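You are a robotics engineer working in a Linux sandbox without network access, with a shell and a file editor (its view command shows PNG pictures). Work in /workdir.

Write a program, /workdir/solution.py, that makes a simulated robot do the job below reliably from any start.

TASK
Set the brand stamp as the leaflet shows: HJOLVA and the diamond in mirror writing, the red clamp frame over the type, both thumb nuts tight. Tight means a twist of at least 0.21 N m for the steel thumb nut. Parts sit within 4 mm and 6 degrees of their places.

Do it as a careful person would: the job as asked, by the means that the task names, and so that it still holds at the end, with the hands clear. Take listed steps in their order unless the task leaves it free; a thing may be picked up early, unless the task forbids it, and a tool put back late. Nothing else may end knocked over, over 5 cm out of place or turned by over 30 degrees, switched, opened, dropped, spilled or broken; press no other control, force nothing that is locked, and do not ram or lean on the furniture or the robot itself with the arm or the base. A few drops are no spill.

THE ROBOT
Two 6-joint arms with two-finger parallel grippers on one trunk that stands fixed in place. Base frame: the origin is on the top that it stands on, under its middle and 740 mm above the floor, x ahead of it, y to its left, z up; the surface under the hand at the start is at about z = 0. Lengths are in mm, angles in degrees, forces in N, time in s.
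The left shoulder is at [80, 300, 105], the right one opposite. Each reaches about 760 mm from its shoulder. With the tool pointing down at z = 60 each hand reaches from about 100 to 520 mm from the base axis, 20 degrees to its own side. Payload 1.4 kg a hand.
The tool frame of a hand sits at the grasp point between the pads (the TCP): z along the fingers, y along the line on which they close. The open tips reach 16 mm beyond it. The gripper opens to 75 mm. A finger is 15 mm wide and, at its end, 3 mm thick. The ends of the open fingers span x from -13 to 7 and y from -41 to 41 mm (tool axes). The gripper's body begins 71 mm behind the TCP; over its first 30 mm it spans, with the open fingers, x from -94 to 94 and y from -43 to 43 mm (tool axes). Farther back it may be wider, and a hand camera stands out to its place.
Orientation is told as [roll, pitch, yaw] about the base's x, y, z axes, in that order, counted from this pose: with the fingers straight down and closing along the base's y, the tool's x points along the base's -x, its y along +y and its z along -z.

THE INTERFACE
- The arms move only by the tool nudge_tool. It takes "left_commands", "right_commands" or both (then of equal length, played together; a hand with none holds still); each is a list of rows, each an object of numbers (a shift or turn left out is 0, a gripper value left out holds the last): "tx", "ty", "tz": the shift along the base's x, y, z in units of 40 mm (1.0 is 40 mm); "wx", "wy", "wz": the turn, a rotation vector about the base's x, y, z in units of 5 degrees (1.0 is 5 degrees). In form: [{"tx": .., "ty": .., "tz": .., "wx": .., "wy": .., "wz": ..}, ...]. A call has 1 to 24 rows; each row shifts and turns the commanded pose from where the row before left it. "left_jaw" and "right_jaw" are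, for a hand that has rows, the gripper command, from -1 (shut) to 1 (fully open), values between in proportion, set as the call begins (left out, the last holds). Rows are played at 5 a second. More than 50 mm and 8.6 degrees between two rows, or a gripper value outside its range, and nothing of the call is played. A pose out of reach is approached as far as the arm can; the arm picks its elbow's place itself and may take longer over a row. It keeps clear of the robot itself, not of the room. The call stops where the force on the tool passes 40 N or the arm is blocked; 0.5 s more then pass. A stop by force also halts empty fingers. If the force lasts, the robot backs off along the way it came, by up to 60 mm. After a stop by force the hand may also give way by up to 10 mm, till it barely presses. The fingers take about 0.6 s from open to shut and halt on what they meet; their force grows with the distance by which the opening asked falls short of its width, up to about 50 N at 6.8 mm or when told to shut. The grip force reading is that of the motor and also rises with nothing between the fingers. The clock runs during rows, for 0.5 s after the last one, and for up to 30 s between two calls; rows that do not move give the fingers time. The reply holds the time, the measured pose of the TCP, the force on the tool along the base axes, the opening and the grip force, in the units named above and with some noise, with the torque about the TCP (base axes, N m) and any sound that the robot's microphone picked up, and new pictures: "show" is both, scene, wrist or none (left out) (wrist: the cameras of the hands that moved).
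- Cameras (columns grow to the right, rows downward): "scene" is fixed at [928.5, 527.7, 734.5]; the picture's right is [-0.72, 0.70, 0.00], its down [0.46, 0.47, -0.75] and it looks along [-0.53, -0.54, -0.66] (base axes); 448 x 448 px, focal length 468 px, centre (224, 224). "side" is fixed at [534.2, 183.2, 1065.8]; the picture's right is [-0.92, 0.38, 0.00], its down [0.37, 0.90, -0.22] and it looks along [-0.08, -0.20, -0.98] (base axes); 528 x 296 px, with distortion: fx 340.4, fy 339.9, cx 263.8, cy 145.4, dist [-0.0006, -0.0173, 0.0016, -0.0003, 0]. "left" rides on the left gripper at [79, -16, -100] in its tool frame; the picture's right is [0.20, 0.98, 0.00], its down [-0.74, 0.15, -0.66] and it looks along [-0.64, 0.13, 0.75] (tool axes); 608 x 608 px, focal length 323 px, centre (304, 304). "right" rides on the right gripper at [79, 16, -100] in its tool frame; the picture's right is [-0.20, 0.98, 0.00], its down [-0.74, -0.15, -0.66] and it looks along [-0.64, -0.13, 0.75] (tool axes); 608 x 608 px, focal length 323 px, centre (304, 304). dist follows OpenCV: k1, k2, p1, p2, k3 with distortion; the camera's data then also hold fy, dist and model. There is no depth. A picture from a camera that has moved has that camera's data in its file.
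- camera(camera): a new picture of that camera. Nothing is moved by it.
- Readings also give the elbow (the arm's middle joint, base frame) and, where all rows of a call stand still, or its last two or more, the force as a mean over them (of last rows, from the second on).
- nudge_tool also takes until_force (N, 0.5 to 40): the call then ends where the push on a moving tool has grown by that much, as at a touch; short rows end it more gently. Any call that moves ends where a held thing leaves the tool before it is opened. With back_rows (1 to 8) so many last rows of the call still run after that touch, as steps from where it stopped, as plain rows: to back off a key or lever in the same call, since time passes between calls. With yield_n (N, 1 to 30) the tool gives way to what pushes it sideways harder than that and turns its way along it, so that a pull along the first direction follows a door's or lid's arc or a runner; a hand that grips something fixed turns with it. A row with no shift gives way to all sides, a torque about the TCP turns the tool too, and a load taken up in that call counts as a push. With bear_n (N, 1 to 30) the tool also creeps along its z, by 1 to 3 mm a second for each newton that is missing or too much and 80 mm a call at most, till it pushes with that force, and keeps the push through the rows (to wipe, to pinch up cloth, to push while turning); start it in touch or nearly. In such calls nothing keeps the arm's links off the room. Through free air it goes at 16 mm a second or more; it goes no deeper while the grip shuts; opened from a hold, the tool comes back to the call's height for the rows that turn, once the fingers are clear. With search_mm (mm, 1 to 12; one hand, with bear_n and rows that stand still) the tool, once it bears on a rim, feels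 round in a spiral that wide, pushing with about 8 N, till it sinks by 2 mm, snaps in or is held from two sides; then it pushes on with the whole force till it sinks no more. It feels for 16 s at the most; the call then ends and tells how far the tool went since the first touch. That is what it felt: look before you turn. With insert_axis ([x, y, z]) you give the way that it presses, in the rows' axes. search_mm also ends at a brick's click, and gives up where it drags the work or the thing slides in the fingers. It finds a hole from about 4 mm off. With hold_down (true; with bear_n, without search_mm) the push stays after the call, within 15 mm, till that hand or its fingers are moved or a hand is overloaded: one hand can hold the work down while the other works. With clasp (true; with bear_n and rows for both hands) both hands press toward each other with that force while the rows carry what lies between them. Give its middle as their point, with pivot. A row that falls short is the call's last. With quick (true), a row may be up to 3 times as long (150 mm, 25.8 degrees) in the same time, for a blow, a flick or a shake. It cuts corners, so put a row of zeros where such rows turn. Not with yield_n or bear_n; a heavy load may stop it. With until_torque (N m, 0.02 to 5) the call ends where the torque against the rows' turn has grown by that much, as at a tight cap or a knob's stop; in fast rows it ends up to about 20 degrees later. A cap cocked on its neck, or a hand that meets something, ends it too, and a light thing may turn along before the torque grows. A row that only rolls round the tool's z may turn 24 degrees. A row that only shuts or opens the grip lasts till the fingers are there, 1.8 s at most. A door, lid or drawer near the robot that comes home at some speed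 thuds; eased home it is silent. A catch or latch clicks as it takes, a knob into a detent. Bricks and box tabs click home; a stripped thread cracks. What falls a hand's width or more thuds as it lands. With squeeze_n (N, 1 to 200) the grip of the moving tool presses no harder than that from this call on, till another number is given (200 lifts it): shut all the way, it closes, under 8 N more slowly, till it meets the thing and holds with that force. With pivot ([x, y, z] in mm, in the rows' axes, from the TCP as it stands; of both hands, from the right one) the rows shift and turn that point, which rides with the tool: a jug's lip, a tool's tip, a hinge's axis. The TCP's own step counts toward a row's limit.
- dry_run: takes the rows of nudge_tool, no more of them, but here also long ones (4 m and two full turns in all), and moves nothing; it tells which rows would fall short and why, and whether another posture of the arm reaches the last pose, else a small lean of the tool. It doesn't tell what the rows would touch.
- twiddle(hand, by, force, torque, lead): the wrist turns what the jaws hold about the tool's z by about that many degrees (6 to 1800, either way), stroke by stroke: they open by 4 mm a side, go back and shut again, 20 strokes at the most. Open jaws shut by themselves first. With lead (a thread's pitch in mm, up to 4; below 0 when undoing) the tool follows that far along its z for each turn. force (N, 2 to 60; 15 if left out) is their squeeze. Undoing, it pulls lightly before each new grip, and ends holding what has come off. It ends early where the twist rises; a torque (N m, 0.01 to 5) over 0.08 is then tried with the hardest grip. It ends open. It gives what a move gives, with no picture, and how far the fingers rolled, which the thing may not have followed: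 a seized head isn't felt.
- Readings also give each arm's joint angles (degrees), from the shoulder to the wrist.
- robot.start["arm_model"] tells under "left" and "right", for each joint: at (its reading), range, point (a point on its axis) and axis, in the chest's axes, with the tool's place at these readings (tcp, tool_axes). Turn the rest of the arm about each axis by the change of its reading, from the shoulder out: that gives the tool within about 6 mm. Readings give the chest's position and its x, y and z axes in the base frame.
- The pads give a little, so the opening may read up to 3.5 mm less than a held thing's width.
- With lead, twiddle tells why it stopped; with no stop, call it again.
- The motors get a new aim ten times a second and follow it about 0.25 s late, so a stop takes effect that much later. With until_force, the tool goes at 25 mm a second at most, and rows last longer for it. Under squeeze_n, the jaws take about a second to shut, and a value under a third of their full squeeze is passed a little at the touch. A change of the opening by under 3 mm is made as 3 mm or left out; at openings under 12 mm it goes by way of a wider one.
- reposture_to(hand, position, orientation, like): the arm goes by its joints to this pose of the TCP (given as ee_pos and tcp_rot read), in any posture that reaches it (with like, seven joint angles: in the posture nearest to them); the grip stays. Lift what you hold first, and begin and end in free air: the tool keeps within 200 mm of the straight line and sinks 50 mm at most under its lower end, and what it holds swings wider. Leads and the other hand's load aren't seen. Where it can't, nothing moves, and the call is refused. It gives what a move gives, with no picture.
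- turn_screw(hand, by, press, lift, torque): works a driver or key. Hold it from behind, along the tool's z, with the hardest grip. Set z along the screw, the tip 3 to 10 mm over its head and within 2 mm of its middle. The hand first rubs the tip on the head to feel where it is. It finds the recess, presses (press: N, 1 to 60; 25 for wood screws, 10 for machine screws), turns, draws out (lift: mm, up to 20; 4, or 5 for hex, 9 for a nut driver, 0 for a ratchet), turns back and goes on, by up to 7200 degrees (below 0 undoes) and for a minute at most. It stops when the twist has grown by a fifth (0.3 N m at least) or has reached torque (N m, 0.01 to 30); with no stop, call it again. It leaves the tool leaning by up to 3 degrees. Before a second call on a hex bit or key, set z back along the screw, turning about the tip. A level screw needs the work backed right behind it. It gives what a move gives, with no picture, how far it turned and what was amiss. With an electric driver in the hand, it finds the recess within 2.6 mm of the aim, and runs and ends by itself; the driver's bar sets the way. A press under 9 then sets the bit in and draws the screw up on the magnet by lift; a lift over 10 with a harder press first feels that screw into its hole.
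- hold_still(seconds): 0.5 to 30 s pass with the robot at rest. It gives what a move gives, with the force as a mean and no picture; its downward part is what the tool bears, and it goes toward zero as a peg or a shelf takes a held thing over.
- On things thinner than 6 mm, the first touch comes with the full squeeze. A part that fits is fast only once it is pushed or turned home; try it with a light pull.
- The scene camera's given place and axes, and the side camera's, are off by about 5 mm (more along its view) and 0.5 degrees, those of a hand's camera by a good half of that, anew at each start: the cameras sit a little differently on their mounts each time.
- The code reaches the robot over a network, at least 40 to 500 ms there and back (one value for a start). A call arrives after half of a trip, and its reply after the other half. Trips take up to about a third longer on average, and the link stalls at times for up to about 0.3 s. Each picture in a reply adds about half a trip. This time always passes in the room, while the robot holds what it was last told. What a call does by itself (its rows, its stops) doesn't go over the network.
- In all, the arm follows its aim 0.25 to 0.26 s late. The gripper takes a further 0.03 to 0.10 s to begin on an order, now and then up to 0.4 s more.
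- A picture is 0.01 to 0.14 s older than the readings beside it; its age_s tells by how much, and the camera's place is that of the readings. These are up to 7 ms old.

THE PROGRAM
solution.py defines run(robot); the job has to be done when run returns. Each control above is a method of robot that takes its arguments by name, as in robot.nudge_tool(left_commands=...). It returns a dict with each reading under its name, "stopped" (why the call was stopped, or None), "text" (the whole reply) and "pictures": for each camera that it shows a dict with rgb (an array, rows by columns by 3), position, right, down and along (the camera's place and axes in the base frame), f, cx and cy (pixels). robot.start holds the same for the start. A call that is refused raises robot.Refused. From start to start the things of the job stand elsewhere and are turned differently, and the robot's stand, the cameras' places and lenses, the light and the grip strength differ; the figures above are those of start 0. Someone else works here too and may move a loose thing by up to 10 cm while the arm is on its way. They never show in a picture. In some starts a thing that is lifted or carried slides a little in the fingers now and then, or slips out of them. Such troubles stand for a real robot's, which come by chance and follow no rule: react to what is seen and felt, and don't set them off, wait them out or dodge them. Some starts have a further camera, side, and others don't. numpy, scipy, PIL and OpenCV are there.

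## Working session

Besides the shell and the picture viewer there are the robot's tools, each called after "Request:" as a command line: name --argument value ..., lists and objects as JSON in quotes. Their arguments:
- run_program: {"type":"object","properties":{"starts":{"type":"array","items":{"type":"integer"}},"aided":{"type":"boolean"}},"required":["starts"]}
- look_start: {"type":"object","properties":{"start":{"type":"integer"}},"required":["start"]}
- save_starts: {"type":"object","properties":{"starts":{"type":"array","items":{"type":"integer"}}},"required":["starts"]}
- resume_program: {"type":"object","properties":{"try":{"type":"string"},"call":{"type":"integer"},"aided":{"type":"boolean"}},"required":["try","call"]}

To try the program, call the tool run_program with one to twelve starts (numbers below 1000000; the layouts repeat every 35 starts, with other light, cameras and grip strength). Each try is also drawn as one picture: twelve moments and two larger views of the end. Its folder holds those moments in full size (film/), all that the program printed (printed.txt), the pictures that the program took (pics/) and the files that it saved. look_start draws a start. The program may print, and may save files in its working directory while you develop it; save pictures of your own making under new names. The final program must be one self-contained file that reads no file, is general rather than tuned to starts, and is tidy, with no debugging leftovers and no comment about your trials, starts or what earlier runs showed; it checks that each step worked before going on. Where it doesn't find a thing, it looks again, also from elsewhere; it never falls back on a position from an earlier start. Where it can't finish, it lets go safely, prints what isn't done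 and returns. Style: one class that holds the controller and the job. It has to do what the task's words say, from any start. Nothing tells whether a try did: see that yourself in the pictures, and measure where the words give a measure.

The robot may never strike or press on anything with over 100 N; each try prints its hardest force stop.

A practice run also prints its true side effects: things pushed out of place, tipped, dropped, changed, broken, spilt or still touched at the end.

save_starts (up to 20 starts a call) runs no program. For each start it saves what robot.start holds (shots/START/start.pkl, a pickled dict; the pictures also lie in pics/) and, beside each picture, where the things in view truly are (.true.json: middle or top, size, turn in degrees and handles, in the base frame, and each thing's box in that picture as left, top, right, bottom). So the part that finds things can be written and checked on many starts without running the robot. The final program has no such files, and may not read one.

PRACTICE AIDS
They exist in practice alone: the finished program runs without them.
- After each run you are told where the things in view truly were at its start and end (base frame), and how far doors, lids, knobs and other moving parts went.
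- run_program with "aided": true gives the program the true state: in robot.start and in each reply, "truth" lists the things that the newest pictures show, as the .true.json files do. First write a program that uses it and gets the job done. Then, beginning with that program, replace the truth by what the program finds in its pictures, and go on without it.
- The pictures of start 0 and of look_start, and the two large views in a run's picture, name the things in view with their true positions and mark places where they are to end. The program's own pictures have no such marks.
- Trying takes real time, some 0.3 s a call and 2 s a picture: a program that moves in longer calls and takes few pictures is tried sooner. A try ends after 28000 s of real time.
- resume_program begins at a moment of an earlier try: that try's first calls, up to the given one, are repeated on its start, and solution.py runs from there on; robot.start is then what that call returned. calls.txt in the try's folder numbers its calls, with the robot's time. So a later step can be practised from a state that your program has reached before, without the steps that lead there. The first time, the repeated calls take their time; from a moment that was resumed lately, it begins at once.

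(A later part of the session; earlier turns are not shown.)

```bash
cd /workdir && sed -n 420,830p src/f_job*
```

```text
    def nuts_in_view(self, names):
        """The nuts look alike, so each one that is seen is taken for the one that it fits best."""
        poses = [pose for pose in find_nuts(self.view, self.camera()) if not self.on_chase(pose)] if names else []
        fits = [fit for pose in poses if (fit := self.measure(NUTS[0], [pose], [8, 8, 5, 2, 2, 1]))]
        pairs = []
        for k, fit in enumerate(fits):
            for name in names:
                if name not in self.spot:
                    pairs.append((70, k, name))
                elif norm((self.camera() @ fit.pose - self.pose(name))[:2, 3]) < 130:
                    pairs.append((self.surprise(name, fit), k, name))
        taken = {}
        for _, k, name in sorted(pairs):
            if name not in taken and k not in taken.values():
                taken[name] = k
        return {name: fits[k] for name, k in taken.items()}

    def check_hand(self, side):
        """Measures how the held part sits in the fingers."""
        if self.opening(side) < 15:
            raise RuntimeError(f"the {self.held} has left the fingers")
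        spread = [5, 2, 5, 2, 2, 2] if self.held in NUTS else [6, 6, 6, 3, 5, 3]
        tool = self.tool(side)
        poses = [tool @ shift(x, 0, z) @ self.in_hand for x, z in ((0, 0), (0, 5), (5, 0), (-5, 0), (0, 10))]
        if fit := self.measure(self.held, poses, spread, known=True):
            change = untwist(inv(self.in_hand) @ self.mount(side) @ fit.pose)
            self.say("  in hand", change, "q %.2f n %d" % (fit.quality, fit.count))  #dbg
            if fit.quality > .9 or max(norm(change[:3]), norm(change[3:])) < 8:
                self.in_hand = self.mount(side) @ fit.pose

    def look_at(self, points, weights, used, expected=None):
        """Looks from the viewpoint that shows most of some weighted points. Returns the parts that were seen."""
        choices = []
        for side in [self.working] if self.held else SIDE:
            q = viewpoints(side)
            cameras = true_tool(side, q, self.calibration[side]) @ self.mount(side)
            gain = sight(cameras, points, well_inside(beside_hand(self.mount(side), 14))) @ weights
            gain *= (1 - np.abs(q - self.goal[side]).max(1) / 700) * (1 if side == self.working else .8)
            for other, before in used:
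                gain *= np.minimum(1, norm(q - before) / 50) if other == side else 1
            best = np.argsort(-gain)[:300]
            gap = clearance(arm_balls(side, q[best], self.calibration[side], self.balls(side, 14)), self.room(side))
            choices += [(gain[i], side, q[i]) for i in best[gap > 22][:1]]
        _, side, q = max(choices, key=lambda choice: choice[0])
        used.append((side, q))
        self.travel(side, q, None if self.held else 14)
        return self.look(side, expected)

    def is_lost(self, name):
        if name == "chase":
            return not self.best_quality(name)
        return name not in (*self.spot, *self.seated, *self.astray, self.held)

    def search(self, names, views=30):
        """Looks over the table, first of all where they were last, until these parts are on the map."""
        points = grid(np.arange(20, 860, 28), np.arange(-520, 600, 28), [20])
        weights = np.exp(-(norm(points[:, :2] - [330, 50]) / 480) ** 2)
        weights *= (leaflet_distance(self.leaflet, points) > 15) & (norm(points[:, :2] - POLE) > POLE_FOOT[0])
        for name in filter(self.is_lost, set(names) & set(self.last_at)):
            weights *= 1 + 200 * np.exp(-(norm(points[:, :2] - self.last_at[name]) / 110) ** 4)
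        used = []
        while missing := [name for name in names if self.is_lost(name)]:
            if len(used) == views:
                raise LookupError(f"the {' and the '.join(missing)} cannot be found")
            hints = [norm(points[:, :2] - self.glimpsed.pop(name)) < 30 for name in missing if name in self.glimpsed]
            self.look_at(points, weights + .1 * weights.sum() * sum(hints), used)
            for share, free in ((.85, self.view.free), (.55, beside_hand(self.mount(self.view.side), 14))):
                weights *= 1 - share * sight(self.camera(), points, well_inside(free))

    def inspect(self, name):
        """Looks at the whole of a part that is on the map, and searches for it if it is not there."""
        if name not in self.spot and name not in self.astray:
            return
        shape, pose, used = SHAPE[name], self.pose(name), []
        points = app(pose, shape.middle + shape.half * grid(np.linspace(-1, 1, 7), (-1, 1), [0]))
        if not any(name in self.look_at(points, np.ones(len(points)), used, name) for _ in range(2)):
            self.forget(name)
            self.search([name])
        self.confirmed = name

    def place_leaflet(self, near=None):
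        """Matches the leaflet's print to the pictures so far; to one arm's alone if the two arms' do not agree."""
        scene = self.robot.start["pictures"]["scene"]
        camera = pose_of(np.c_[scene["right"], scene["down"], scene["along"]], scene["position"])
        fixed = [(scene["rgb"], np.ones(scene["rgb"].shape[:2], bool), camera, scene["f"])] * (near is None)
        for sides in (SIDE, ["left"], ["right"]):
            pictures = [(rgb, free, true_tool(side, q, self.calibration[side]) @ self.mount(side), FOCAL)
                        for side, q, rgb, free in self.snapshots if side in sides]
            place, weight = find_leaflet(pictures + fixed, near)
            self.say("leaflet", sides, place, "%.2f" % weight)  #dbg
            if weight > .25:
                self.leaflet = planar(*place)
                return

    def look_round(self):
        """Finds the leaflet, which the arms must keep clear of, and parks them."""
        for side in SIDE:
            self.look(side)
        for swing, roll in ((22, 0), (38, 0), (22, 50), (22, -50)):
            for side in SIDE:
                self.swing(side, [LOOKOUT + np.array([-swing, 0, 0, 0, 0, roll]) * SIDE[side]], opening=14)
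                self.look(side)
            self.place_leaflet()
            if self.leaflet is not None:
                break
        else:
            raise RuntimeError("the leaflet has not been found")
        for name in [name for name in self.spot if leaflet_distance(self.leaflet, self.pose(name)[:3, 3]) < -15]:
            del self.spot[name]
        for side in SIDE:
            choices = PARKED + np.outer([0, -12, -25], np.eye(6)[0]) * SIDE[side]
            gap = clearance(arm_balls(side, choices, CALIBRATION, hand_balls(side, 14)), Room([], self.leaflet, None, 0))
            self.parking[side] = choices[np.argmax(np.minimum(gap, 35))]
            self.swing(side, [self.parking[side]])

    def survey(self, _):
        """Puts the leaflet and all parts on the map."""
        if len(self.parking) < len(SIDE):
            self.look_round()
        self.search(LOOSE)
        self.inspect("chase")
        self.place_leaflet([*self.leaflet[:2, 3], yaw_of(self.leaflet)])
        self.surveyed, self.snapshots = True, []
        self.audit()  #dbg
        return True

    # ------------------------------------------------------------ choosing a grip
    def row_end(self, name):
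        """Where along the chase the types before this one end."""
        before = list(WIDTH)[:list(WIDTH).index(name)]
        packed = sum(WIDTH[other] for other in before) - POCKET_END
        return max(packed, self.seated[before[-1]][0, 3] + WIDTH[before[-1]] / 2) if before else packed

    def goals(self, name):
        """The poses on the chase that are right for a part."""
        if name in NUTS:
            return shift(self.stud[name], 0, THREAD_START) @ turn(2, np.arange(0, 360, 20))
        place = shift(z=RIM) if name == "frame" else shift(min(self.row_end(name), POCKET_END - WIDTH[name]) + WIDTH[name] / 2, 0, FLOOR)
        return place @ turn(2, [0, 180] if name in EITHER_WAY_ROUND else [0])

    def fitting_effort(self, side, name, tools):
        """For each way to hold a part, what it costs to fit it so, and the best of its goals."""
        goals = self.goals(name)
        on_chase = (goals[:, None] @ tools).reshape(-1, 4, 4)
        _, first, same = np.unique(on_chase.round(2).reshape(-1, 16) + 0, axis=0, return_index=True, return_inverse=True)
        poses = self.pose("chase") @ on_chase[first]
        cost = self.effort(side, poses, RELEASE.get(name, 35), self.room(side, [name])) + self.strain(side, shift(z=25) @ poses)
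        cost = cost[same.ravel()].reshape(len(goals), -1)
        if name in NUTS:
            cost += (lean_of(tools) / 25) ** 4 / 2
        if name in WIDTH:
            cost += np.where(np.abs(tools[:, 1, 1]) > .99, 0, np.inf)
            cost += overhang(name, turn(2, yaw_of(goals))[:, None] @ tools) * {"diamond": 0, "J": .6, "H": 2}.get(name, .3)
        return cost.min(0), goals[cost.argmin(0)]

    def grip_options(self, name, use=None):
        """The best ways to take a part for a use, as (cost, arm, grip, opening, whether that grip itself serves the use)."""
        grips, options = grips_of(name, self.pose(name)), []
        serving, detour = dict.fromkeys(SIDE, np.inf), 0
        if name in WIDTH and name in self.astray:
            detour = righting_cost(grips.tool)
        elif use:
            serving = {side: use(side, name, grips.tool)[0] for side in SIDE}
            detour = min((cost + grips.cost).min() for cost in serving.values()) + 5 + 20 * self.relays[name]
            if np.isinf(detour):
                raise LookupError(f"no arm reaches to where the {name} has to go")
        tools = self.pose(name) @ turn(2, grips.skew) @ grips.tool
        for side in SIDE:
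            for spare, extra in ((24, 0), (13, 3), (7, 9)):
                opening = np.minimum(grips.width + spare + .4 * np.abs(grips.skew), 75)
                taking = self.effort(side, tools, opening, self.room(side, [name])) + grips.cost + extra + .5 * (side != self.working)
                for direct, cost in ((True, taking + serving[side] + 5 * (grips.skew != 0)), (False, taking + detour)):
                    k = cost.argmin()
                    options.append((cost[k], side, Grip(*(column[k] for column in grips)), opening[k], direct))
        return sorted((option for option in options if np.isfinite(option[0])), key=lambda option: option[0])

    def choose_spot(self, side, name, use, release, rest):
        """The cost and the pose of a free place for the held part, from which an arm can take it on; or None."""
        spots = planar(*grid(np.arange(130, 500, 30), np.arange(-330, 361, 30), np.arange(0, 360, 30)).T)
        tools = spots @ release @ inv(self.in_hand)
        cost = self.strain(side, tools) + norm((tools - self.tool(side))[:, :2, 3]) / 400
        cost += norm((spots - self.pose("chase"))[:, :2, 3]) / 150 if use else remoteness(spots[:, :3, 3]) / 150
        spots, tools, cost = (a[np.isfinite(cost)] for a in (spots, tools, cost))
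        rooms = {other: self.room(other) for other in SIDE}
        free = clearance(placed(spots @ rest, part_balls(name)), rooms[side]._replace(floor=-99, boxes=rooms[side].boxes + self.lane))
        cost += np.where(free > 14, np.maximum(35 - free, 0) / 8, np.inf)
        grips, onward, totals = grips_of(name, rest), [], []
        for other in SIDE:
            serving = grips.cost + (righting_cost(grips.tool) if rest[2, 2] < .9 else use(other, name, grips.tool)[0] if use else 0)
            for k in np.argsort(serving)[:4]:
                onward.append((other, k))
                totals.append(cost + np.minimum(serving[k] + self.strain(other, spots @ rest @ grips.tool[k]), 500 + norm(spots[:, :2, 3] - [250, 0])))
        totals = np.array(totals)
        for option, i in zip(*np.unravel_index(np.argsort(totals, axis=None)[:1500], totals.shape)):
            (other, k), total = onward[option], totals[option, i]
            total += self.effort(side, tools[i:i + 1], min(self.opening(side) + 20, 75), rooms[side])[0]
            if total < 500:
                total += self.effort(other, spots[i:i + 1] @ rest @ grips.tool[k], min(grips.width[k] + 24, 75), rooms[other])[0]
            if np.isfinite(total):
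                return total, spots[i]
        return None

    # ------------------------------------------------------------ taking and putting down
    def take(self, side, name, grip, opening):
        """Takes a part and lifts it. Returns False if a look from close by calls for a new plan."""
        tool = self.pose(name) @ turn(2, grip.skew) @ grip.tool
        self.approach(side, tool, opening=opening)
        sure, self.confirmed = self.confirmed == name, None
        for height in (28, 0):
            seen = name in self.look(side, name)
            if name not in (*self.spot, *self.astray) or not (seen or sure or height == 0 and self.share_in_view(name) < .8):
                self.rise(side)
                self.inspect(name)
                raise RuntimeError(f"the {name} was not seen under the hand")
            planned, tool = tool, self.pose(name) @ turn(2, grip.skew) @ grip.tool
            change = untwist(inv(planned) @ tool)
            blocked = np.isinf(self.effort(side, tool[None], opening, self.room(side, [name]))[0])
            if blocked or max(norm(change[:3]), 1.4 * norm(change[3:])) > 14:
                self.rise(side)
                return False
            self.line(side, above(tool, height), 5)
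            self.settle(side, 1.3, 3)
        self.say("  pre", untwist(inv(tool) @ self.tool(side)))  #dbg
        if self.tool(side)[2, 3] - tool[2, 3] > 5:
            raise RuntimeError(f"the fingers did not get down beside the {name}")
        self.wait(side, 5, opening=0, squeeze_n=200)
        wider = self.opening(side) - grip.width
        in_hand = inv(turn(2, np.sign(grip.skew) * np.clip((wider + .4) / .26, 0, abs(grip.skew))) @ grip.tool)
        in_hand[[0, 2], 3] = (inv(self.tool(side)) @ self.pose(name))[[0, 2], 3]
        self.forget(name)
        self.say("  shut", self.opening(side))  #dbg
        if not -3.5 < wider < 2 + abs(grip.skew) / 3:
            raise RuntimeError(f"the fingers did not get hold of the {name}")
        self.held, self.in_hand = name, in_hand
        self.line(side, above(tool), 6)
        return True

    def let_go(self, side, opening):
        """Opens the fingers and draws them up."""
        self.held = None
        self.push(side, [0, 0, 0])
        self.wait(side, 3, opening=opening)
        self.rise(side)

    def rise(self, side):
        tool = true_tool(side, self.goal[side], self.calibration[side])
        height = np.clip(88 - tool[2, 3], 0, HOVER)
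        ways = np.array([shift(z=height) @ tool, above(tool, height)])
        self.line(side, ways[int(leeway(self.joints_for(side, ways[0])) < 1)], 6)

    def put_down(self, use=None):
        """Sets the held part on the table, upright if the hand can turn it so far."""
        side, name = self.working, self.held
        choices = [(cost + found[0], found[1] @ release, found[1] @ rest) for cost, release, rest in ways_down(name, self.in_hand)
                   if (found := self.choose_spot(side, name, use, release, rest))]
        if not choices:
            raise RuntimeError(f"there is no room to put the {name} down")
        _, release, rest = min(choices, key=lambda choice: choice[0])
        self.say("RELAY", name, untwist(release), "%.0f" % lean_of(release @ inv(self.in_hand)))  #dbg
        self.approach(side, release @ inv(self.in_hand))
        self.look(side)
        tool, opening, room = release @ inv(self.in_hand), min(self.opening(side) + 20, 75), self.room(side)
        if (clearance(placed(rest, part_balls(name)), room._replace(floor=-99)) < 6
                or clearance(placed(tool, hand_balls(side, opening)), room._replace(floor=-8)) < -2):
            raise RuntimeError("the place is no longer free")
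        self.line(side, above(tool, 10))
        self.settle(side, 1.5, 2)
        self.line(side, shift(z=-1) @ tool, 3, force=[0, 0, -2.5])
        pose = shift(*(self.tool(side) @ self.in_hand - release)[:2, 3]) @ rest
        self.relays[name] += 1
        if rest[2, 2] > .9:
            self.enter(name, pose)
        else:
            self.astray[name] = pose
        self.let_go(side, opening)
        if name in self.fallen:
            self.fallen.remove(name)
            self.relays[name] = 0
            self.inspect(name)

    def fetch(self, name, use=None):
        """One move toward holding a part in a way that serves a use. Returns the goal for that use once it is held so."""
        if self.held not in (None, name):
            self.put_down()
        direct = name not in self.fallen
        if not self.held:
            self.search([name])
            options = self.grip_options(name, use)
            if not options:
                return self.make_room(name)
            cost, side, grip, opening, direct = options[0]
            self.say("PLAN", name, "%.1f" % cost, side, untwist(grip.tool @ DOWN), grip.skew, opening, direct)  #dbg
            self.fallen |= {name} & set(self.astray) & set(WIDTH)
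            if not self.take(side, name, grip, opening):
                return None
        if use and direct:
            cost, goal = (a[0] for a in use(self.working, name, inv(self.in_hand)[None]))
            if np.isfinite(cost):
                return goal
        self.put_down(use)
        return None

    # ------------------------------------------------------------ bringing things within reach
    def gap(self, name, pose, other):
        """How far a part at these poses lies from another part."""
        balls = placed(pose, part_balls(name))
        return np.min([box_distance(app(back, balls[..., :3]), half) - balls[..., 3]
                       for back, half in solids(other, self.pose(other), 0)], (0, -1))

    def make_room(self, name):
        """Takes away the nearest neighbour of a part that the fingers cannot get at."""
        self.inspect(name)
        if self.grip_options(name):
            return
        gaps = {other: self.gap(name, self.pose(name), other) for other in [*self.spot, *self.astray] if other not in (name, "chase")}
        for other in sorted(gaps, key=gaps.get):
            if gaps[other] < 90 and self.grip_options(other):
                self.fetch(other)
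                return
        raise RuntimeError(f"the fingers cannot get at the {name}")

    def trailing(self, stud, heading):
        """The chase's poses, a step apart, as it trails after a stud that is pulled one way."""
        head, tail = app(self.pose("chase"), [(stud, 0, 0), (-.47 * stud, 0, 0)])
        poses = []
        for point in app(planar(*head[:2], heading), np.outer(np.arange(17), [DRAG_STEP, 0, 0])):
            axis = unit(point - tail)
            tail = point - 1.47 * STUD * axis
            poses.append(planar(*(point - STUD * axis)[:2], np.degrees(np.arctan2(stud * axis[1], stud * axis[0]))))
        return np.array(poses)

    def choose_drag(self):
        """The arm, its poses along the way, the chase's poses, and the parts that lie in that way."""
        options, loose = [], [name for name in [*self.spot, *self.astray] if name != "chase"]
        around, lean = grid(np.arange(0, 360, 15), (0, 10, 20, 30, 38)).T
        for stud, aside in grid((-STUD, STUD), np.arange(-90, 91, 15)):
            poses = self.trailing(stud, yaw_of(self.pose("chase")) + 180 * (stud < 0) + aside)
            balls, tips = placed(poses, part_balls("chase")), app(poses, [(stud, 0, 0), (-stud, 0, 0)])
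            gaps = {name: self.gap("chase", poses, name) for name in loose}
            cost = np.maximum(remoteness(tips).max(1) - 490, 0) / 6 + np.arange(len(poses)) / 5 + abs(aside) / 25
            for name, gap in gaps.items():
                cost += np.maximum.accumulate(gap < np.minimum(14, gap[0] - .5)) * (2 if remoteness(self.pose(name)[:3, 3]) < 620 else 99)
            gap = clearance(balls, Room([], self.leaflet, None, -99))
            cost[np.maximum.accumulate(gap < min(15, gap[0] - .5)) | (np.arange(len(poses)) < 2)] = np.inf
            tools = shift(*tips[:, 0, :2].T, RIM + 2)[:, None] @ grip_pose("chase", around, lean)
            slip = np.cross(tools[0, :, :3, 1], unit(tips[-1, 0] - tips[0, 0]))[:, 2]
            for side in SIDE:
                strain = self.strain(side, tools)
                total = cost[:, None] + np.maximum.accumulate(strain) + (lean / 22) ** 2 + 5 * slip ** 2
                for end, k in zip(*np.unravel_index(np.argsort(total, axis=None)[:4], total.shape)):
                    in_way = [name for name, gap in gaps.items() if gap[:end + 1].min() < min(14, gap[0] - .5)]
                    effort = self.effort(side, tools[[0, end // 2, end], k], 24, self.room(side, LOOSE)).max()
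                    options.append((total[end, k] + effort, side, tools[:end + 1, k], poses[:end + 1], in_way))
        cost, *choice = min(options, key=lambda option: option[0])
        if np.isinf(cost):
            raise LookupError("the chase is out of reach")
        self.say("DRAG %.1f" % cost, choice[0], untwist(choice[2][-1]), "%.0f" % lean_of(choice[1][0]), choice[3])  #dbg
        return choice

    def draw_chase(self, _):
        """One move toward having both ends of the chase within reach. Returns whether they are."""
        if self.held:
            self.put_down()
        self.search(LOOSE)
        if remoteness(app(self.pose("chase"), [(-STUD, 0, 0), (STUD, 0, 0)])).max() < 578:
            self.lane = []
            return True
        side, tools, poses, in_way = self.choose_drag()
        self.lane = [box for pose in [*poses[:-1:2], poses[-1]] for box in solids("chase", pose, 15)[:1]]
        if in_way:
            self.fetch(in_way[0])
            return False
        self.approach(side, tools[0], 45, 24)
        point = app(inv(poses[0]), tools[0, :3, 3])
        tools = shift(*(app(self.confirm_chase(side, point), point) - tools[0, :3, 3])) @ tools
        self.line(side, above(tools[0], 20))
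        self.settle(side, 1.5, 3)
        self.line(side, tools[0], 4)
        self.settle(side, 1.5, 3)
        self.wait(side, 5, opening=0, squeeze_n=200)
        self.say("  stud", self.opening(side))  #dbg
        if not 4 < self.opening(side) < 11:
            self.forget("chase")
            raise RuntimeError("the fingers did not get hold of the stud")
        way, pull, step = unit((tools[-1] - tools[0])[:3, 3]), 6., 1
        try:
            for _ in range(len(tools) + 15):
                self.line(side, tools[step], 4, force=pull * way)
                lag = way @ (tools[step] - self.tool(side))[:3, 3]
                self.say("  pull %.1f lag %.1f" % (pull, lag), untwist(inv(tools[step]) @ self.tool(side)), self.reply[side + "_ft_force"])  #dbg
                pull = np.clip(pull + np.clip(lag / 5, -3, 3), 0, 30)
                if lag < 12 and (step := step + 1) == len(tools):
                    break
        finally:
            self.enter("chase", poses[norm((tools - self.tool(side))[:, :3, 3]).argmin()])
            self.forget("chase")
        self.goal[side] = self.joints(side)
        self.let_go(side, 24)
        self.inspect("chase")
        return False

    def raking_effort(self, far, side, name, tools):
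        """For each way to hold the frame, what it costs to sweep a far part closer with it, and the frame's first and last pose."""
        heading, hand, way_round, length = grid(np.arange(0, 360, 6), (-90, 90), (0, 180), (60, 90, 130, 175, 220)).T
        starts = planar(*self.pose(far)[:2, 3], heading)
        moves = shift(*(length * starts[:, :2, 0].T))
        rakes = starts @ shift(-52) @ turn(2, hand) @ shift(34) @ turn(1, 4) @ shift(-136) @ turn(2, way_round)
        end = remoteness((moves @ starts)[:, :3, 3])
        cost = np.where(end < remoteness(starts[:, :3, 3]) - 20, np.maximum(end - 540, 0) / 5 + length / 60, np.inf)
        room = self.room(side, [name, far])._replace(floor=-99)
        for i in np.nonzero(np.isfinite(cost))[0]:
```

```bash
cd /workdir && sed -n 830,1239p src/f_job*
```

```text
        for i in np.nonzero(np.isfinite(cost))[0]:
            sweep = between(np.eye(4), moves[i], 8)
            if (clearance(placed(np.vstack([[np.eye(4)], sweep]) @ rakes[i], part_balls(name)), room).min() < 8
                    or clearance(placed(sweep @ self.pose(far), part_balls(far)), room).min() < 15):
                cost[i] = np.inf
        ways = np.stack([rakes, moves @ rakes], 1)[np.isfinite(cost)]
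        poses = (ways[:, :, None] @ tools).reshape(-1, 4, 4)
        effort = self.effort(side, poses, 54, room._replace(floor=0)).reshape(len(ways), 2, len(tools)).sum(1)
        effort[norm((ways[:, :1] @ tools - self.pose(far))[..., :2, 3]) < 100] = np.inf
        cost = np.vstack([cost[np.isfinite(cost), None] + effort, np.full(len(tools), np.inf)])
        return cost.min(0), np.vstack([ways, np.zeros((1, 2, 4, 4))])[cost.argmin(0)]

    def draw_part(self, far):
        """One move toward having a part within reach, with the frame as a rake. Returns True when no more can be done."""
        self.search(LOOSE)
        if remoteness(self.pose(far)[:3, 3]) < 580 or any(option[0] < 32 for option in self.grip_options(far)):
            return True
        try:
            way = self.fetch("frame", partial(self.raking_effort, far))
        except LookupError:
            return True
        if way is None:
            return False
        side, before = self.working, self.pose(far)
        self.say("RAKE", far, side, untwist(way[0]), untwist(way[1])[:2], "%.0f" % lean_of(way[0] @ inv(self.in_hand)))  #dbg
        self.approach(side, way[0] @ inv(self.in_hand))
        self.look(side, far)
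        self.search([far])
        if norm((self.pose(far) - before)[:2, 3]) > 10:
            return False
        tip = shift(136 * np.sign(-way[0, 2, 0]))
        first, last = way @ tip @ shift(z=-7) @ turn(1, 1.7 * np.sign(-way[0, 2, 0])) @ inv(tip) @ inv(self.in_hand)
        self.line(side, above(way[0] @ inv(self.in_hand), 15))
        self.line(side, first, 3)
        self.say("  rake", untwist(self.tool(side) @ self.in_hand @ tip))  #dbg
        self.line(side, last, 5)
        self.say("  rake", untwist(self.tool(side) @ self.in_hand @ tip))  #dbg
        move = (last - first)[:3, 3]
        self.enter(far, shift(*move - 25 * unit(move)) @ before)
        self.line(side, shift(*-15 * unit(move)) @ last, 5)
        self.line(side, above(shift(*-15 * unit(move)) @ last), 6)
        self.inspect(far)
        return False

    # ------------------------------------------------------------ fitting the parts
    def chase_near(self, point):
        """The chase's pose as the newest picture shows it round one of its points."""
        fit = self.measure("chase", [self.pose("chase")], [2, 2, 2, .6, .6, .6], (4, 2.5), known=True)
        seen = self.camera() @ fit.pose if fit else self.pose("chase")
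        level = turn(2, yaw_of(seen))
        self.say("  chase", app(seen, point) - app(self.pose("chase"), point), "%.2f" % (yaw_of(inv(self.pose("chase")) @ seen)), fit and fit.count)  #dbg
        return shift(*app(seen, point) - app(level, point)) @ level

    def confirm_chase(self, side, point):
        """Makes sure that the chase is where it was, and measures its pose round one of its points."""
        before, sure, self.confirmed = self.pose("chase"), self.confirmed == "chase", None
        if "chase" not in self.look(side, "chase") and not sure:
            self.inspect("chase")
            raise RuntimeError("the chase was not seen under the hand")
        if np.abs(untwist(inv(before) @ self.pose("chase"))).max() > 12:
            raise RuntimeError("the chase has been moved")
        return self.chase_near(point)

    def hover(self, side, goal, height, asides=((0, 0),)):
        """Brings the held part over its goal and measures both. Returns the chase's pose."""
        self.target = side, self.pose("chase") @ goal @ inv(self.in_hand)
        tools = self.pose("chase") @ shift(*np.transpose(asides), height - goal[2, 3]) @ goal @ inv(self.in_hand)
        q = self.joints_for(side, tools)
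        gap = clearance(arm_balls(side, q, self.calibration[side], self.balls(side, self.opening(side))), self.room(side))
        score = np.minimum(leeway(q), 10) + np.minimum(np.nan_to_num(gap), 10)
        self.travel(side, q[score.argmax()])
        return self.confirm_chase(side, goal[:3, 3])

    def held_on(self, side, chase):
        return inv(chase) @ self.tool(side) @ self.in_hand

    def fit_type(self, side, name, goal):
        """Tilts a type into the pocket along one wall, stands it up and pushes it against the row."""
        way_round, last = turn(2, yaw_of(goal)), name == list(WIDTH)[-1]
        packed = goal[0, 3]
        gap = 5 if last else min(5 + overhang(name, way_round @ inv(self.in_hand)), (POCKET_END - packed - WIDTH[name] / 2) / 2)
        chase = self.hover(side, shift(gap) @ goal, 60)

        def tool(x, inside_wall, z, tilt, wall):
            return (chase @ shift(x, wall * (POCKET_SIDE - inside_wall), z) @ turn(0, -wall * tilt) @ shift(0, -wall * FOOT)
                    @ way_round @ inv(self.in_hand))

        wall = max((-1, 1), key=lambda w: leeway(self.joints_for(side, tool(packed, 3.5, RIM + 6, 6, w))))
        x, down, to_wall, to_row = packed + gap, np.array([0, 0, -2.]), 1.5 * wall * chase[:3, 1], -chase[:3, 0]
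        self.line(side, tool(x, 3.5, 50, 6, wall))
        self.settle(side, 1.5, 3)
        self.line(side, tool(x, 3.5, RIM + 6, 6, wall), 5)
        self.settle(side, 1)
        self.say("  hover", untwist(self.held_on(side, chase)), "x %.1f" % x)  #dbg
        if last:
            x, down = packed, down + 1.5 * to_row
            self.line(side, tool(x, 3.5, RIM + 5, 6, wall), 1.5, force=1.5 * to_row)
        self.line(side, tool(x, 3.5, RIM - 5, 6, wall), 2, force=down * [1, 1, 0])
        self.line(side, tool(x, 0, RIM - 5, 6, wall), 1, force=down)
        self.push(side, down + to_wall)
        self.say("  wall", untwist(self.held_on(side, chase)))  #dbg
        self.line(side, tool(x, 0, FLOOR, 0, wall), 2, force=down + to_wall)
        self.push(side, [0, 0, -4])
        self.press_home(side, chase, FLOOR + 3.5, name)
        if not last:
            packed = sum(list(WIDTH.values())[:list(WIDTH).index(name)]) + WIDTH[name] / 2 - POCKET_END
            self.line(side, tool(packed, .3, FLOOR, 0, wall), 1.5, force=[0, 0, -1.5])
            self.push(side, [0, 0, -1.5] + to_row * (2.5 + .6 * len(self.seated)))
        self.say("  packed", untwist(self.held_on(side, chase)), "x %.1f" % packed)  #dbg
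        self.seated[name] = shift(packed, 0, FLOOR) @ way_round
        self.let_go(side, 35)

    def press_home(self, side, chase, height, name):
        """Works the held part down until its foot is below a height on the chase."""
        along = np.array([chase[:3, 0], .35 * chase[:3, 1]])
        for wiggle in [(1.5, 4), (4, 2, along), (3, 4.5), (6.5, 2, along), (4.5, 5), None]:
            self.say("  down", untwist(self.held_on(side, chase)))  #dbg
            if height - 25 < self.held_on(side, chase)[2, 3] < height:
                return
            if wiggle:
                self.wiggle(side, *wiggle)
        raise RuntimeError(f"the {name} does not go down")

    def fit_frame(self, side, goal):
        """Hooks the frame's window on one side of the type, levels it and lowers it over the studs."""
        chase = self.hover(side, goal, HOVER, ((0, 55), (0, -55), (0, 35), (0, -35)))
        middle = (self.seated["H"][0, 3] + WIDTH["H"] / 2 - POCKET_END) / 2

        def tool(x, aside, z, tilt, wall):
            return chase @ shift(x, wall * aside, z) @ turn(0, -wall * tilt) @ turn(2, yaw_of(goal)) @ inv(self.in_hand)

        wall = max((-1, 1), key=lambda w: leeway(self.joints_for(side, tool(0, 4, 54, 10, w))))
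        to_type = -wall * chase[:3, 1]
        self.line(side, tool(middle, 4, HOVER, 5, wall))
        self.line(side, tool(middle, 4, 54, 10, wall), 4)
        self.settle(side)
        self.say("  hover", untwist(self.held_on(side, chase)))  #dbg
        self.line(side, tool(middle, 4, 42, 10, wall), 2)
        self.line(side, tool(middle, 0, 41, 10, wall), 1, force=[0, 0, -1])
        self.push(side, 1.5 * to_type + [0, 0, -2])
        self.say("  wall", untwist(self.held_on(side, chase)))  #dbg
        x = -np.clip(self.held_on(side, chase)[0, 3] - middle, -3, 3)
        self.line(side, tool(x, 0, 38, 0, wall), 1.5, force=.5 * to_type + [0, 0, -1.5])
        self.line(side, tool(x, 0, 32, 0, wall), 2, force=[0, 0, -2])
        self.press_home(side, chase, 35, "frame")
        self.line(side, tool(0, 0, RIM, 0, wall), 2, force=[0, 0, -3])
        self.press_home(side, chase, RIM + 3.5, "frame")
        self.seated["frame"] = goal
        self.let_go(side, RELEASE["frame"])

    def fit_nut(self, side, name, goal):
        """Feels the tip of the stud with the nut's rim, then lowers the nut until it has sunk below that height."""
        chase = self.hover(side, goal, HOVER)

        def lower(aside, depth, drift):
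            """Lowers the nut from above a point beside the stud. Returns how far it has strayed on the way."""
            tool = chase @ goal @ inv(self.in_hand) @ shift(*aside)
            self.line(side, shift(*-drift, 9) @ tool, 4)
            self.settle(side, .7)
            self.say("  hover", untwist(self.held_on(side, chase)))  #dbg
            self.line(side, shift(*-drift, STUD_TOP - THREAD_START - depth) @ tool, 1.5)
            self.say("  land ", untwist(self.held_on(side, chase)))  #dbg
            strayed = (self.tool(side) - tool)[:2, 3]
            self.push(side, [0, 0, -2])
            self.say("  touch", untwist(self.held_on(side, chase)))  #dbg
            return np.clip(drift + .7 * strayed, -3, 3)

        self.line(side, chase @ shift(z=15) @ goal @ inv(self.in_hand))
        drift = lower((0, 8.5 * SIDE[side]), 3, np.zeros(2))
        miss = STUD_TOP - self.held_on(side, chase)[2, 3]
        if abs(miss) > 6:
            raise RuntimeError(f"the {name} has missed its stud")
        ray, up = unit(self.in_hand[:3, 3] - self.mount(side)[:3, 3]), self.tool(side)[2, :3]
        doubt = ray * (ray @ up) + .25 * up                   # a picture tells least along its line of sight
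        self.in_hand = shift(*doubt * miss / (doubt @ up)) @ self.in_hand
        self.line(side, shift(z=6) @ self.tool(side), 3)
        for aside in ((0, 0), (0, 0), (1.6, 0), (-1.6, 0), (0, 1.6), (0, -1.6)):
            drift = lower(aside, 5, drift)
            for sideways in (1.2, 1.8, None):
                x, y, z = (self.held_on(side, chase) - goal)[:3, 3]
                if z < 2 and np.hypot(x, y) < 4.5:
                    self.seated[name] = shift(*goal[:3, 3])
                    self.let_go(side, RELEASE[name])
                    return
                if sideways:
                    self.wiggle(side, sideways, 2.5)
                    self.say("  wiggled", untwist(self.held_on(side, chase)))  #dbg
        raise RuntimeError(f"the {name} does not go onto its stud")

    def seen_in_place(self, side, name):
        """Whether a part of the stamp is seen to sit right, and its pose if it is seen at all."""
        pose, used = None, []
        for attempt in range(3):
            if attempt:
                points = app(self.pose(name), SHAPE[name].middle + SHAPE[name].half * grid(*[(-1, 1)] * 3))
                self.look_at(points, np.ones(len(points)), used)
            else:
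                self.look(side)
                used.append((side, self.view.joints))
            if fit := self.follow(name):
                pose = self.camera() @ fit.pose
                place = self.chase_near(self.seated[name][:3, 3]) @ self.seated[name]
                miss = untwist(inv(place) @ pose)
                ray = unit(SHAPE[name].middle - app(inv(place), self.camera()[:3, 3]))
                self.say("  seat", name, miss, "q %.2f n %d" % (fit.quality, fit.count), "ray %.1f" % (miss[:3] @ ray))  #dbg
                miss[:3] -= ray * np.clip(miss[2] / ray[2], -1.5, 5)
                if np.all(np.abs(miss) < [9 if name in WIDTH else 3.5, 3.5, 2.5, 5, 5, 5]):
                    self.seated[name][0, 3] += miss[0] * self.seated[name][0, 0] * (name in WIDTH)
                    return True, pose
        return False, pose

    def check_seat(self, side, name):
        right, pose = self.seen_in_place(side, name)
        if not right:
            self.forget(name)
            if pose is not None:
                self.astray[name] = pose
            raise RuntimeError(f"the {name} does not sit right")

    def put_right(self, name):
        """One move toward having all other parts on the map and standing on the table. Returns whether they are."""
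        self.search(LOOSE)
        for other in self.astray:
            if other != name and self.grip_options(other):
                self.fetch(other)
                return False
        return True

    def bring(self, name):
        """One move of a part toward its place in the stamp. Returns whether it is there."""
        if name in self.seated:
            return True
        if self.held != name and not (self.put_right(name) and (name not in WIDTH or self.draw_part(name))):
            return False
        goal = self.fetch(name, self.fitting_effort)
        if goal is None:
            return False
        side = self.working
        self.say("FIT", name)  #dbg
        if name in WIDTH:
            self.fit_type(side, name, goal)
        elif name in NUTS:
            self.fit_nut(side, name, goal)
        else:
            self.fit_frame(side, goal)
        self.check_seat(side, name)
        return True

    # ------------------------------------------------------------ turning the nuts
    def choose_stroke(self, name):
        """The arm, its lean and the angles between which it can turn a nut farthest."""
        angles, options = np.arange(0, 720, 8), []
        for side in SIDE:
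            for lean in LEANS[2:]:
                tools = [self.pose("chase") @ shift(self.stud[name], 0, z + 2) @ grip_pose(name, angles, lean) for z in (NUT_HOME, THREAD_START)]
                cost = sum(self.effort(side, t, RELEASE[name], self.room(side, [name])) for t in tools)
                cost[1:][~(np.abs(np.diff(self.joints_for(side, tools[0]), axis=0)).max(1) < 25)] = np.inf
                for count in range(4, 24):
                    sums = np.lib.stride_tricks.sliding_window_view(cost, count).mean(1)
                    i = sums.argmin()
                    options.append((sums[i] + (lean / 14) ** 2 + 300 / count, side, lean, angles[i + count - 1], angles[i]))
        cost, *choice = min(options)
        if np.isinf(cost):
            raise LookupError(f"the {name} cannot be turned from here")
        self.say("STROKE", name, "%.1f" % cost, choice)  #dbg
        return choice

    def grip_nut(self, side, name, squeeze):
        self.wait(side, 4, opening=0, squeeze_n=squeeze)
        if abs(self.opening(side) - 27.3) > 2.5:
            raise RuntimeError(f"the fingers did not get hold of the {name}")

    def twist_on(self, side, point):
        """The torque with which an upright axis through a point resists a clockwise turn of the hand."""
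        lever = (self.tool(side)[:3, 3] - point) / 1000
        return self.reply[side + "_ft_torque"][2] + np.cross(lever, self.reply[side + "_ft_force"])[2]

    def pull_tight(self, side, name, joints_at, angle):
        """Turns a nut on in steps so small that the twist cannot overshoot. Returns whether it has come tight."""
        self.glide(side, joints_at(angle - np.arange(2, 9, 2)))
        self.wait(side, 3)
        axis, turned, twist_now = self.pose(name)[:3, 3], 8, 0
        friction = self.twist_on(side, axis)
        self.grip_nut(side, name, 200)
        while turned < 60 and (turned < 25 or twist_now > .08):
            turned += max((TWIST - twist_now) / STIFFNESS[5], .6)
            self.glide(side, joints_at([angle - turned] * 2), force=[0, 0, -1])
            twist_now = self.twist_on(side, axis) - friction
            self.say("  twist %.1f %.2f (%.2f)" % (turned, twist_now, friction))  #dbg
            if twist_now > TWIST:
                return True
        return False

    def tighten(self, name):
        """Runs a nut down stroke by stroke, with a light grip, and then pulls it tight."""
        side, lean, start, end = self.choose_stroke(name)
        angles, stud = np.linspace(start, end, int((start - end) / 7.9) + 1), self.stud[name]
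        self.approach(side, self.pose(name) @ grip_pose(name, start, lean), 35, RELEASE[name])
        self.look(side)
        chase, resists = self.chase_near([stud, 0, NUT_HOME]), False

        def tool_at(angle):
            return chase @ shift(stud, 0, self.seated[name][2, 3] + 2) @ grip_pose(name, np.asarray(angle), lean)

        def joints_at(angle):
            return self.joints_for(side, tool_at(angle))

        self.line(side, above(tool_at(start), 14))
        self.settle(side, 1.2, 3)
        self.line(side, tool_at(start), 4)
        for count in range(int(3600 / (start - end)) + 4):
            if count % 4 == 3:
                self.restate_aim(side)
            self.settle(side, 1.5, 3)
            if resists:
                if self.pull_tight(side, name, joints_at, start):
                    break
                resists = False
            else:
                self.grip_nut(side, name, 25)
                try:
                    self.glide(side, joints_at(angles[1:]), force=[0, 0, -2 if count < 2 else -1], until_torque=.16)
                    resists = self.twist_on(side, self.pose(name)[:3, 3]) > .2
                except RuntimeError as stop:
                    self.say("  STOP", stop)  #dbg
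                    resists = True
                self.say("  stroke", count, self.reply[side + "_ft_torque"], untwist(inv(tool_at(end)) @ self.tool(side)))  #dbg
            reached = norm(joints_at(angles) - self.goal[side]).argmin()
            self.seated[name][2, 3] = max(self.seated[name][2, 3] - PITCH * (start - angles[reached]) / 360, NUT_HOME)
            self.wait(side, 1, opening=RELEASE[name])
            self.glide(side, joints_at(angles[reached::-1]))
        else:
            raise RuntimeError(f"the {name} does not come tight")
        self.let_go(side, RELEASE[name])
        run_down = self.seated[name][2, 3] < NUT_HOME + .8
        self.seated[name][2, 3] = NUT_HOME
        if not (self.seen_in_place(side, name)[0] or run_down):
            raise RuntimeError(f"the {name} has jammed above the frame")
        self.tight.add(name)
        return True

    # ------------------------------------------------------------ the whole job
    def recover(self):
        """After a step has failed: frees the hand and lifts it, with its part if it still holds one."""
        side = self.working
        if side is None:
            return
        self.wait(side, 2)
        if self.held and self.opening(side) < 15:
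            self.last_at[self.held], self.held = self.tool(side)[:2, 3], None
        if not self.held and self.tool(side)[2, 3] < 70:
            self.wait(side, 3, opening=min(self.opening(side) + 10, 75))
        self.rise(side)

    def persist(self, step, name=None):
        """Repeats a step until it reports success, by other ways where one has failed."""
        failed = False
        for _ in range(25):
            self.target = None
            self.checkpoint(name)  #dbg
            try:
                if failed:
                    self.recover()
                if step(name):
                    return
                failed = False
            except (RuntimeError, self.robot.Refused) as trouble:
                print(f"Trying again: {trouble}.")
                self.say("TROUBLE", trouble)  #dbg
                self.failures += [self.target] if self.target else []
                failed = True
        raise LookupError(f"the {name or 'last step'} has failed too often")

    def clear_hands(self, _):
        if self.held:
            self.put_down()
        self.park()
        return True

    def assemble(self):
        for side in SIDE:
            self.first[side] = self.joints(side), np.array(self.reply[side + "_ee_pos"])
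            self.take_over(side)
        self.persist(self.survey, "survey")
        self.persist(self.draw_chase, "chase")
        for name in WIDTH:
            self.persist(self.bring, name)
        for name in NUTS:
            self.persist(self.draw_part, name)
        self.persist(self.bring, "frame")
        self.search(NUTS)
        along = [(inv(self.pose("chase")) @ self.pose(name))[0, 3] for name in NUTS]
        self.stud = dict(zip(NUTS, (-STUD, STUD) if along[0] < along[1] else (STUD, -STUD)))
        for name in NUTS:
            self.persist(lambda nut: self.bring(nut) and self.tighten(nut), name)

    def set_stamp(self):
        for work in (self.assemble, lambda: self.persist(self.clear_hands)):
            try:
                work()
            except (LookupError, RuntimeError, self.robot.Refused) as trouble:
                print(f"Giving up: {trouble}.")
        self.audit()  #dbg
        left = [f"the {name} is not set" for name in LOOSE[1:] if name not in self.seated]
        left += [f"the {name} is not tight" for name in NUTS if name in self.seated and name not in self.tight]
        print(f"Not done: {', '.join(left)}." if left else "The stamp is set.")


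def run(robot):
    Typesetter(robot).set_stamp()
```

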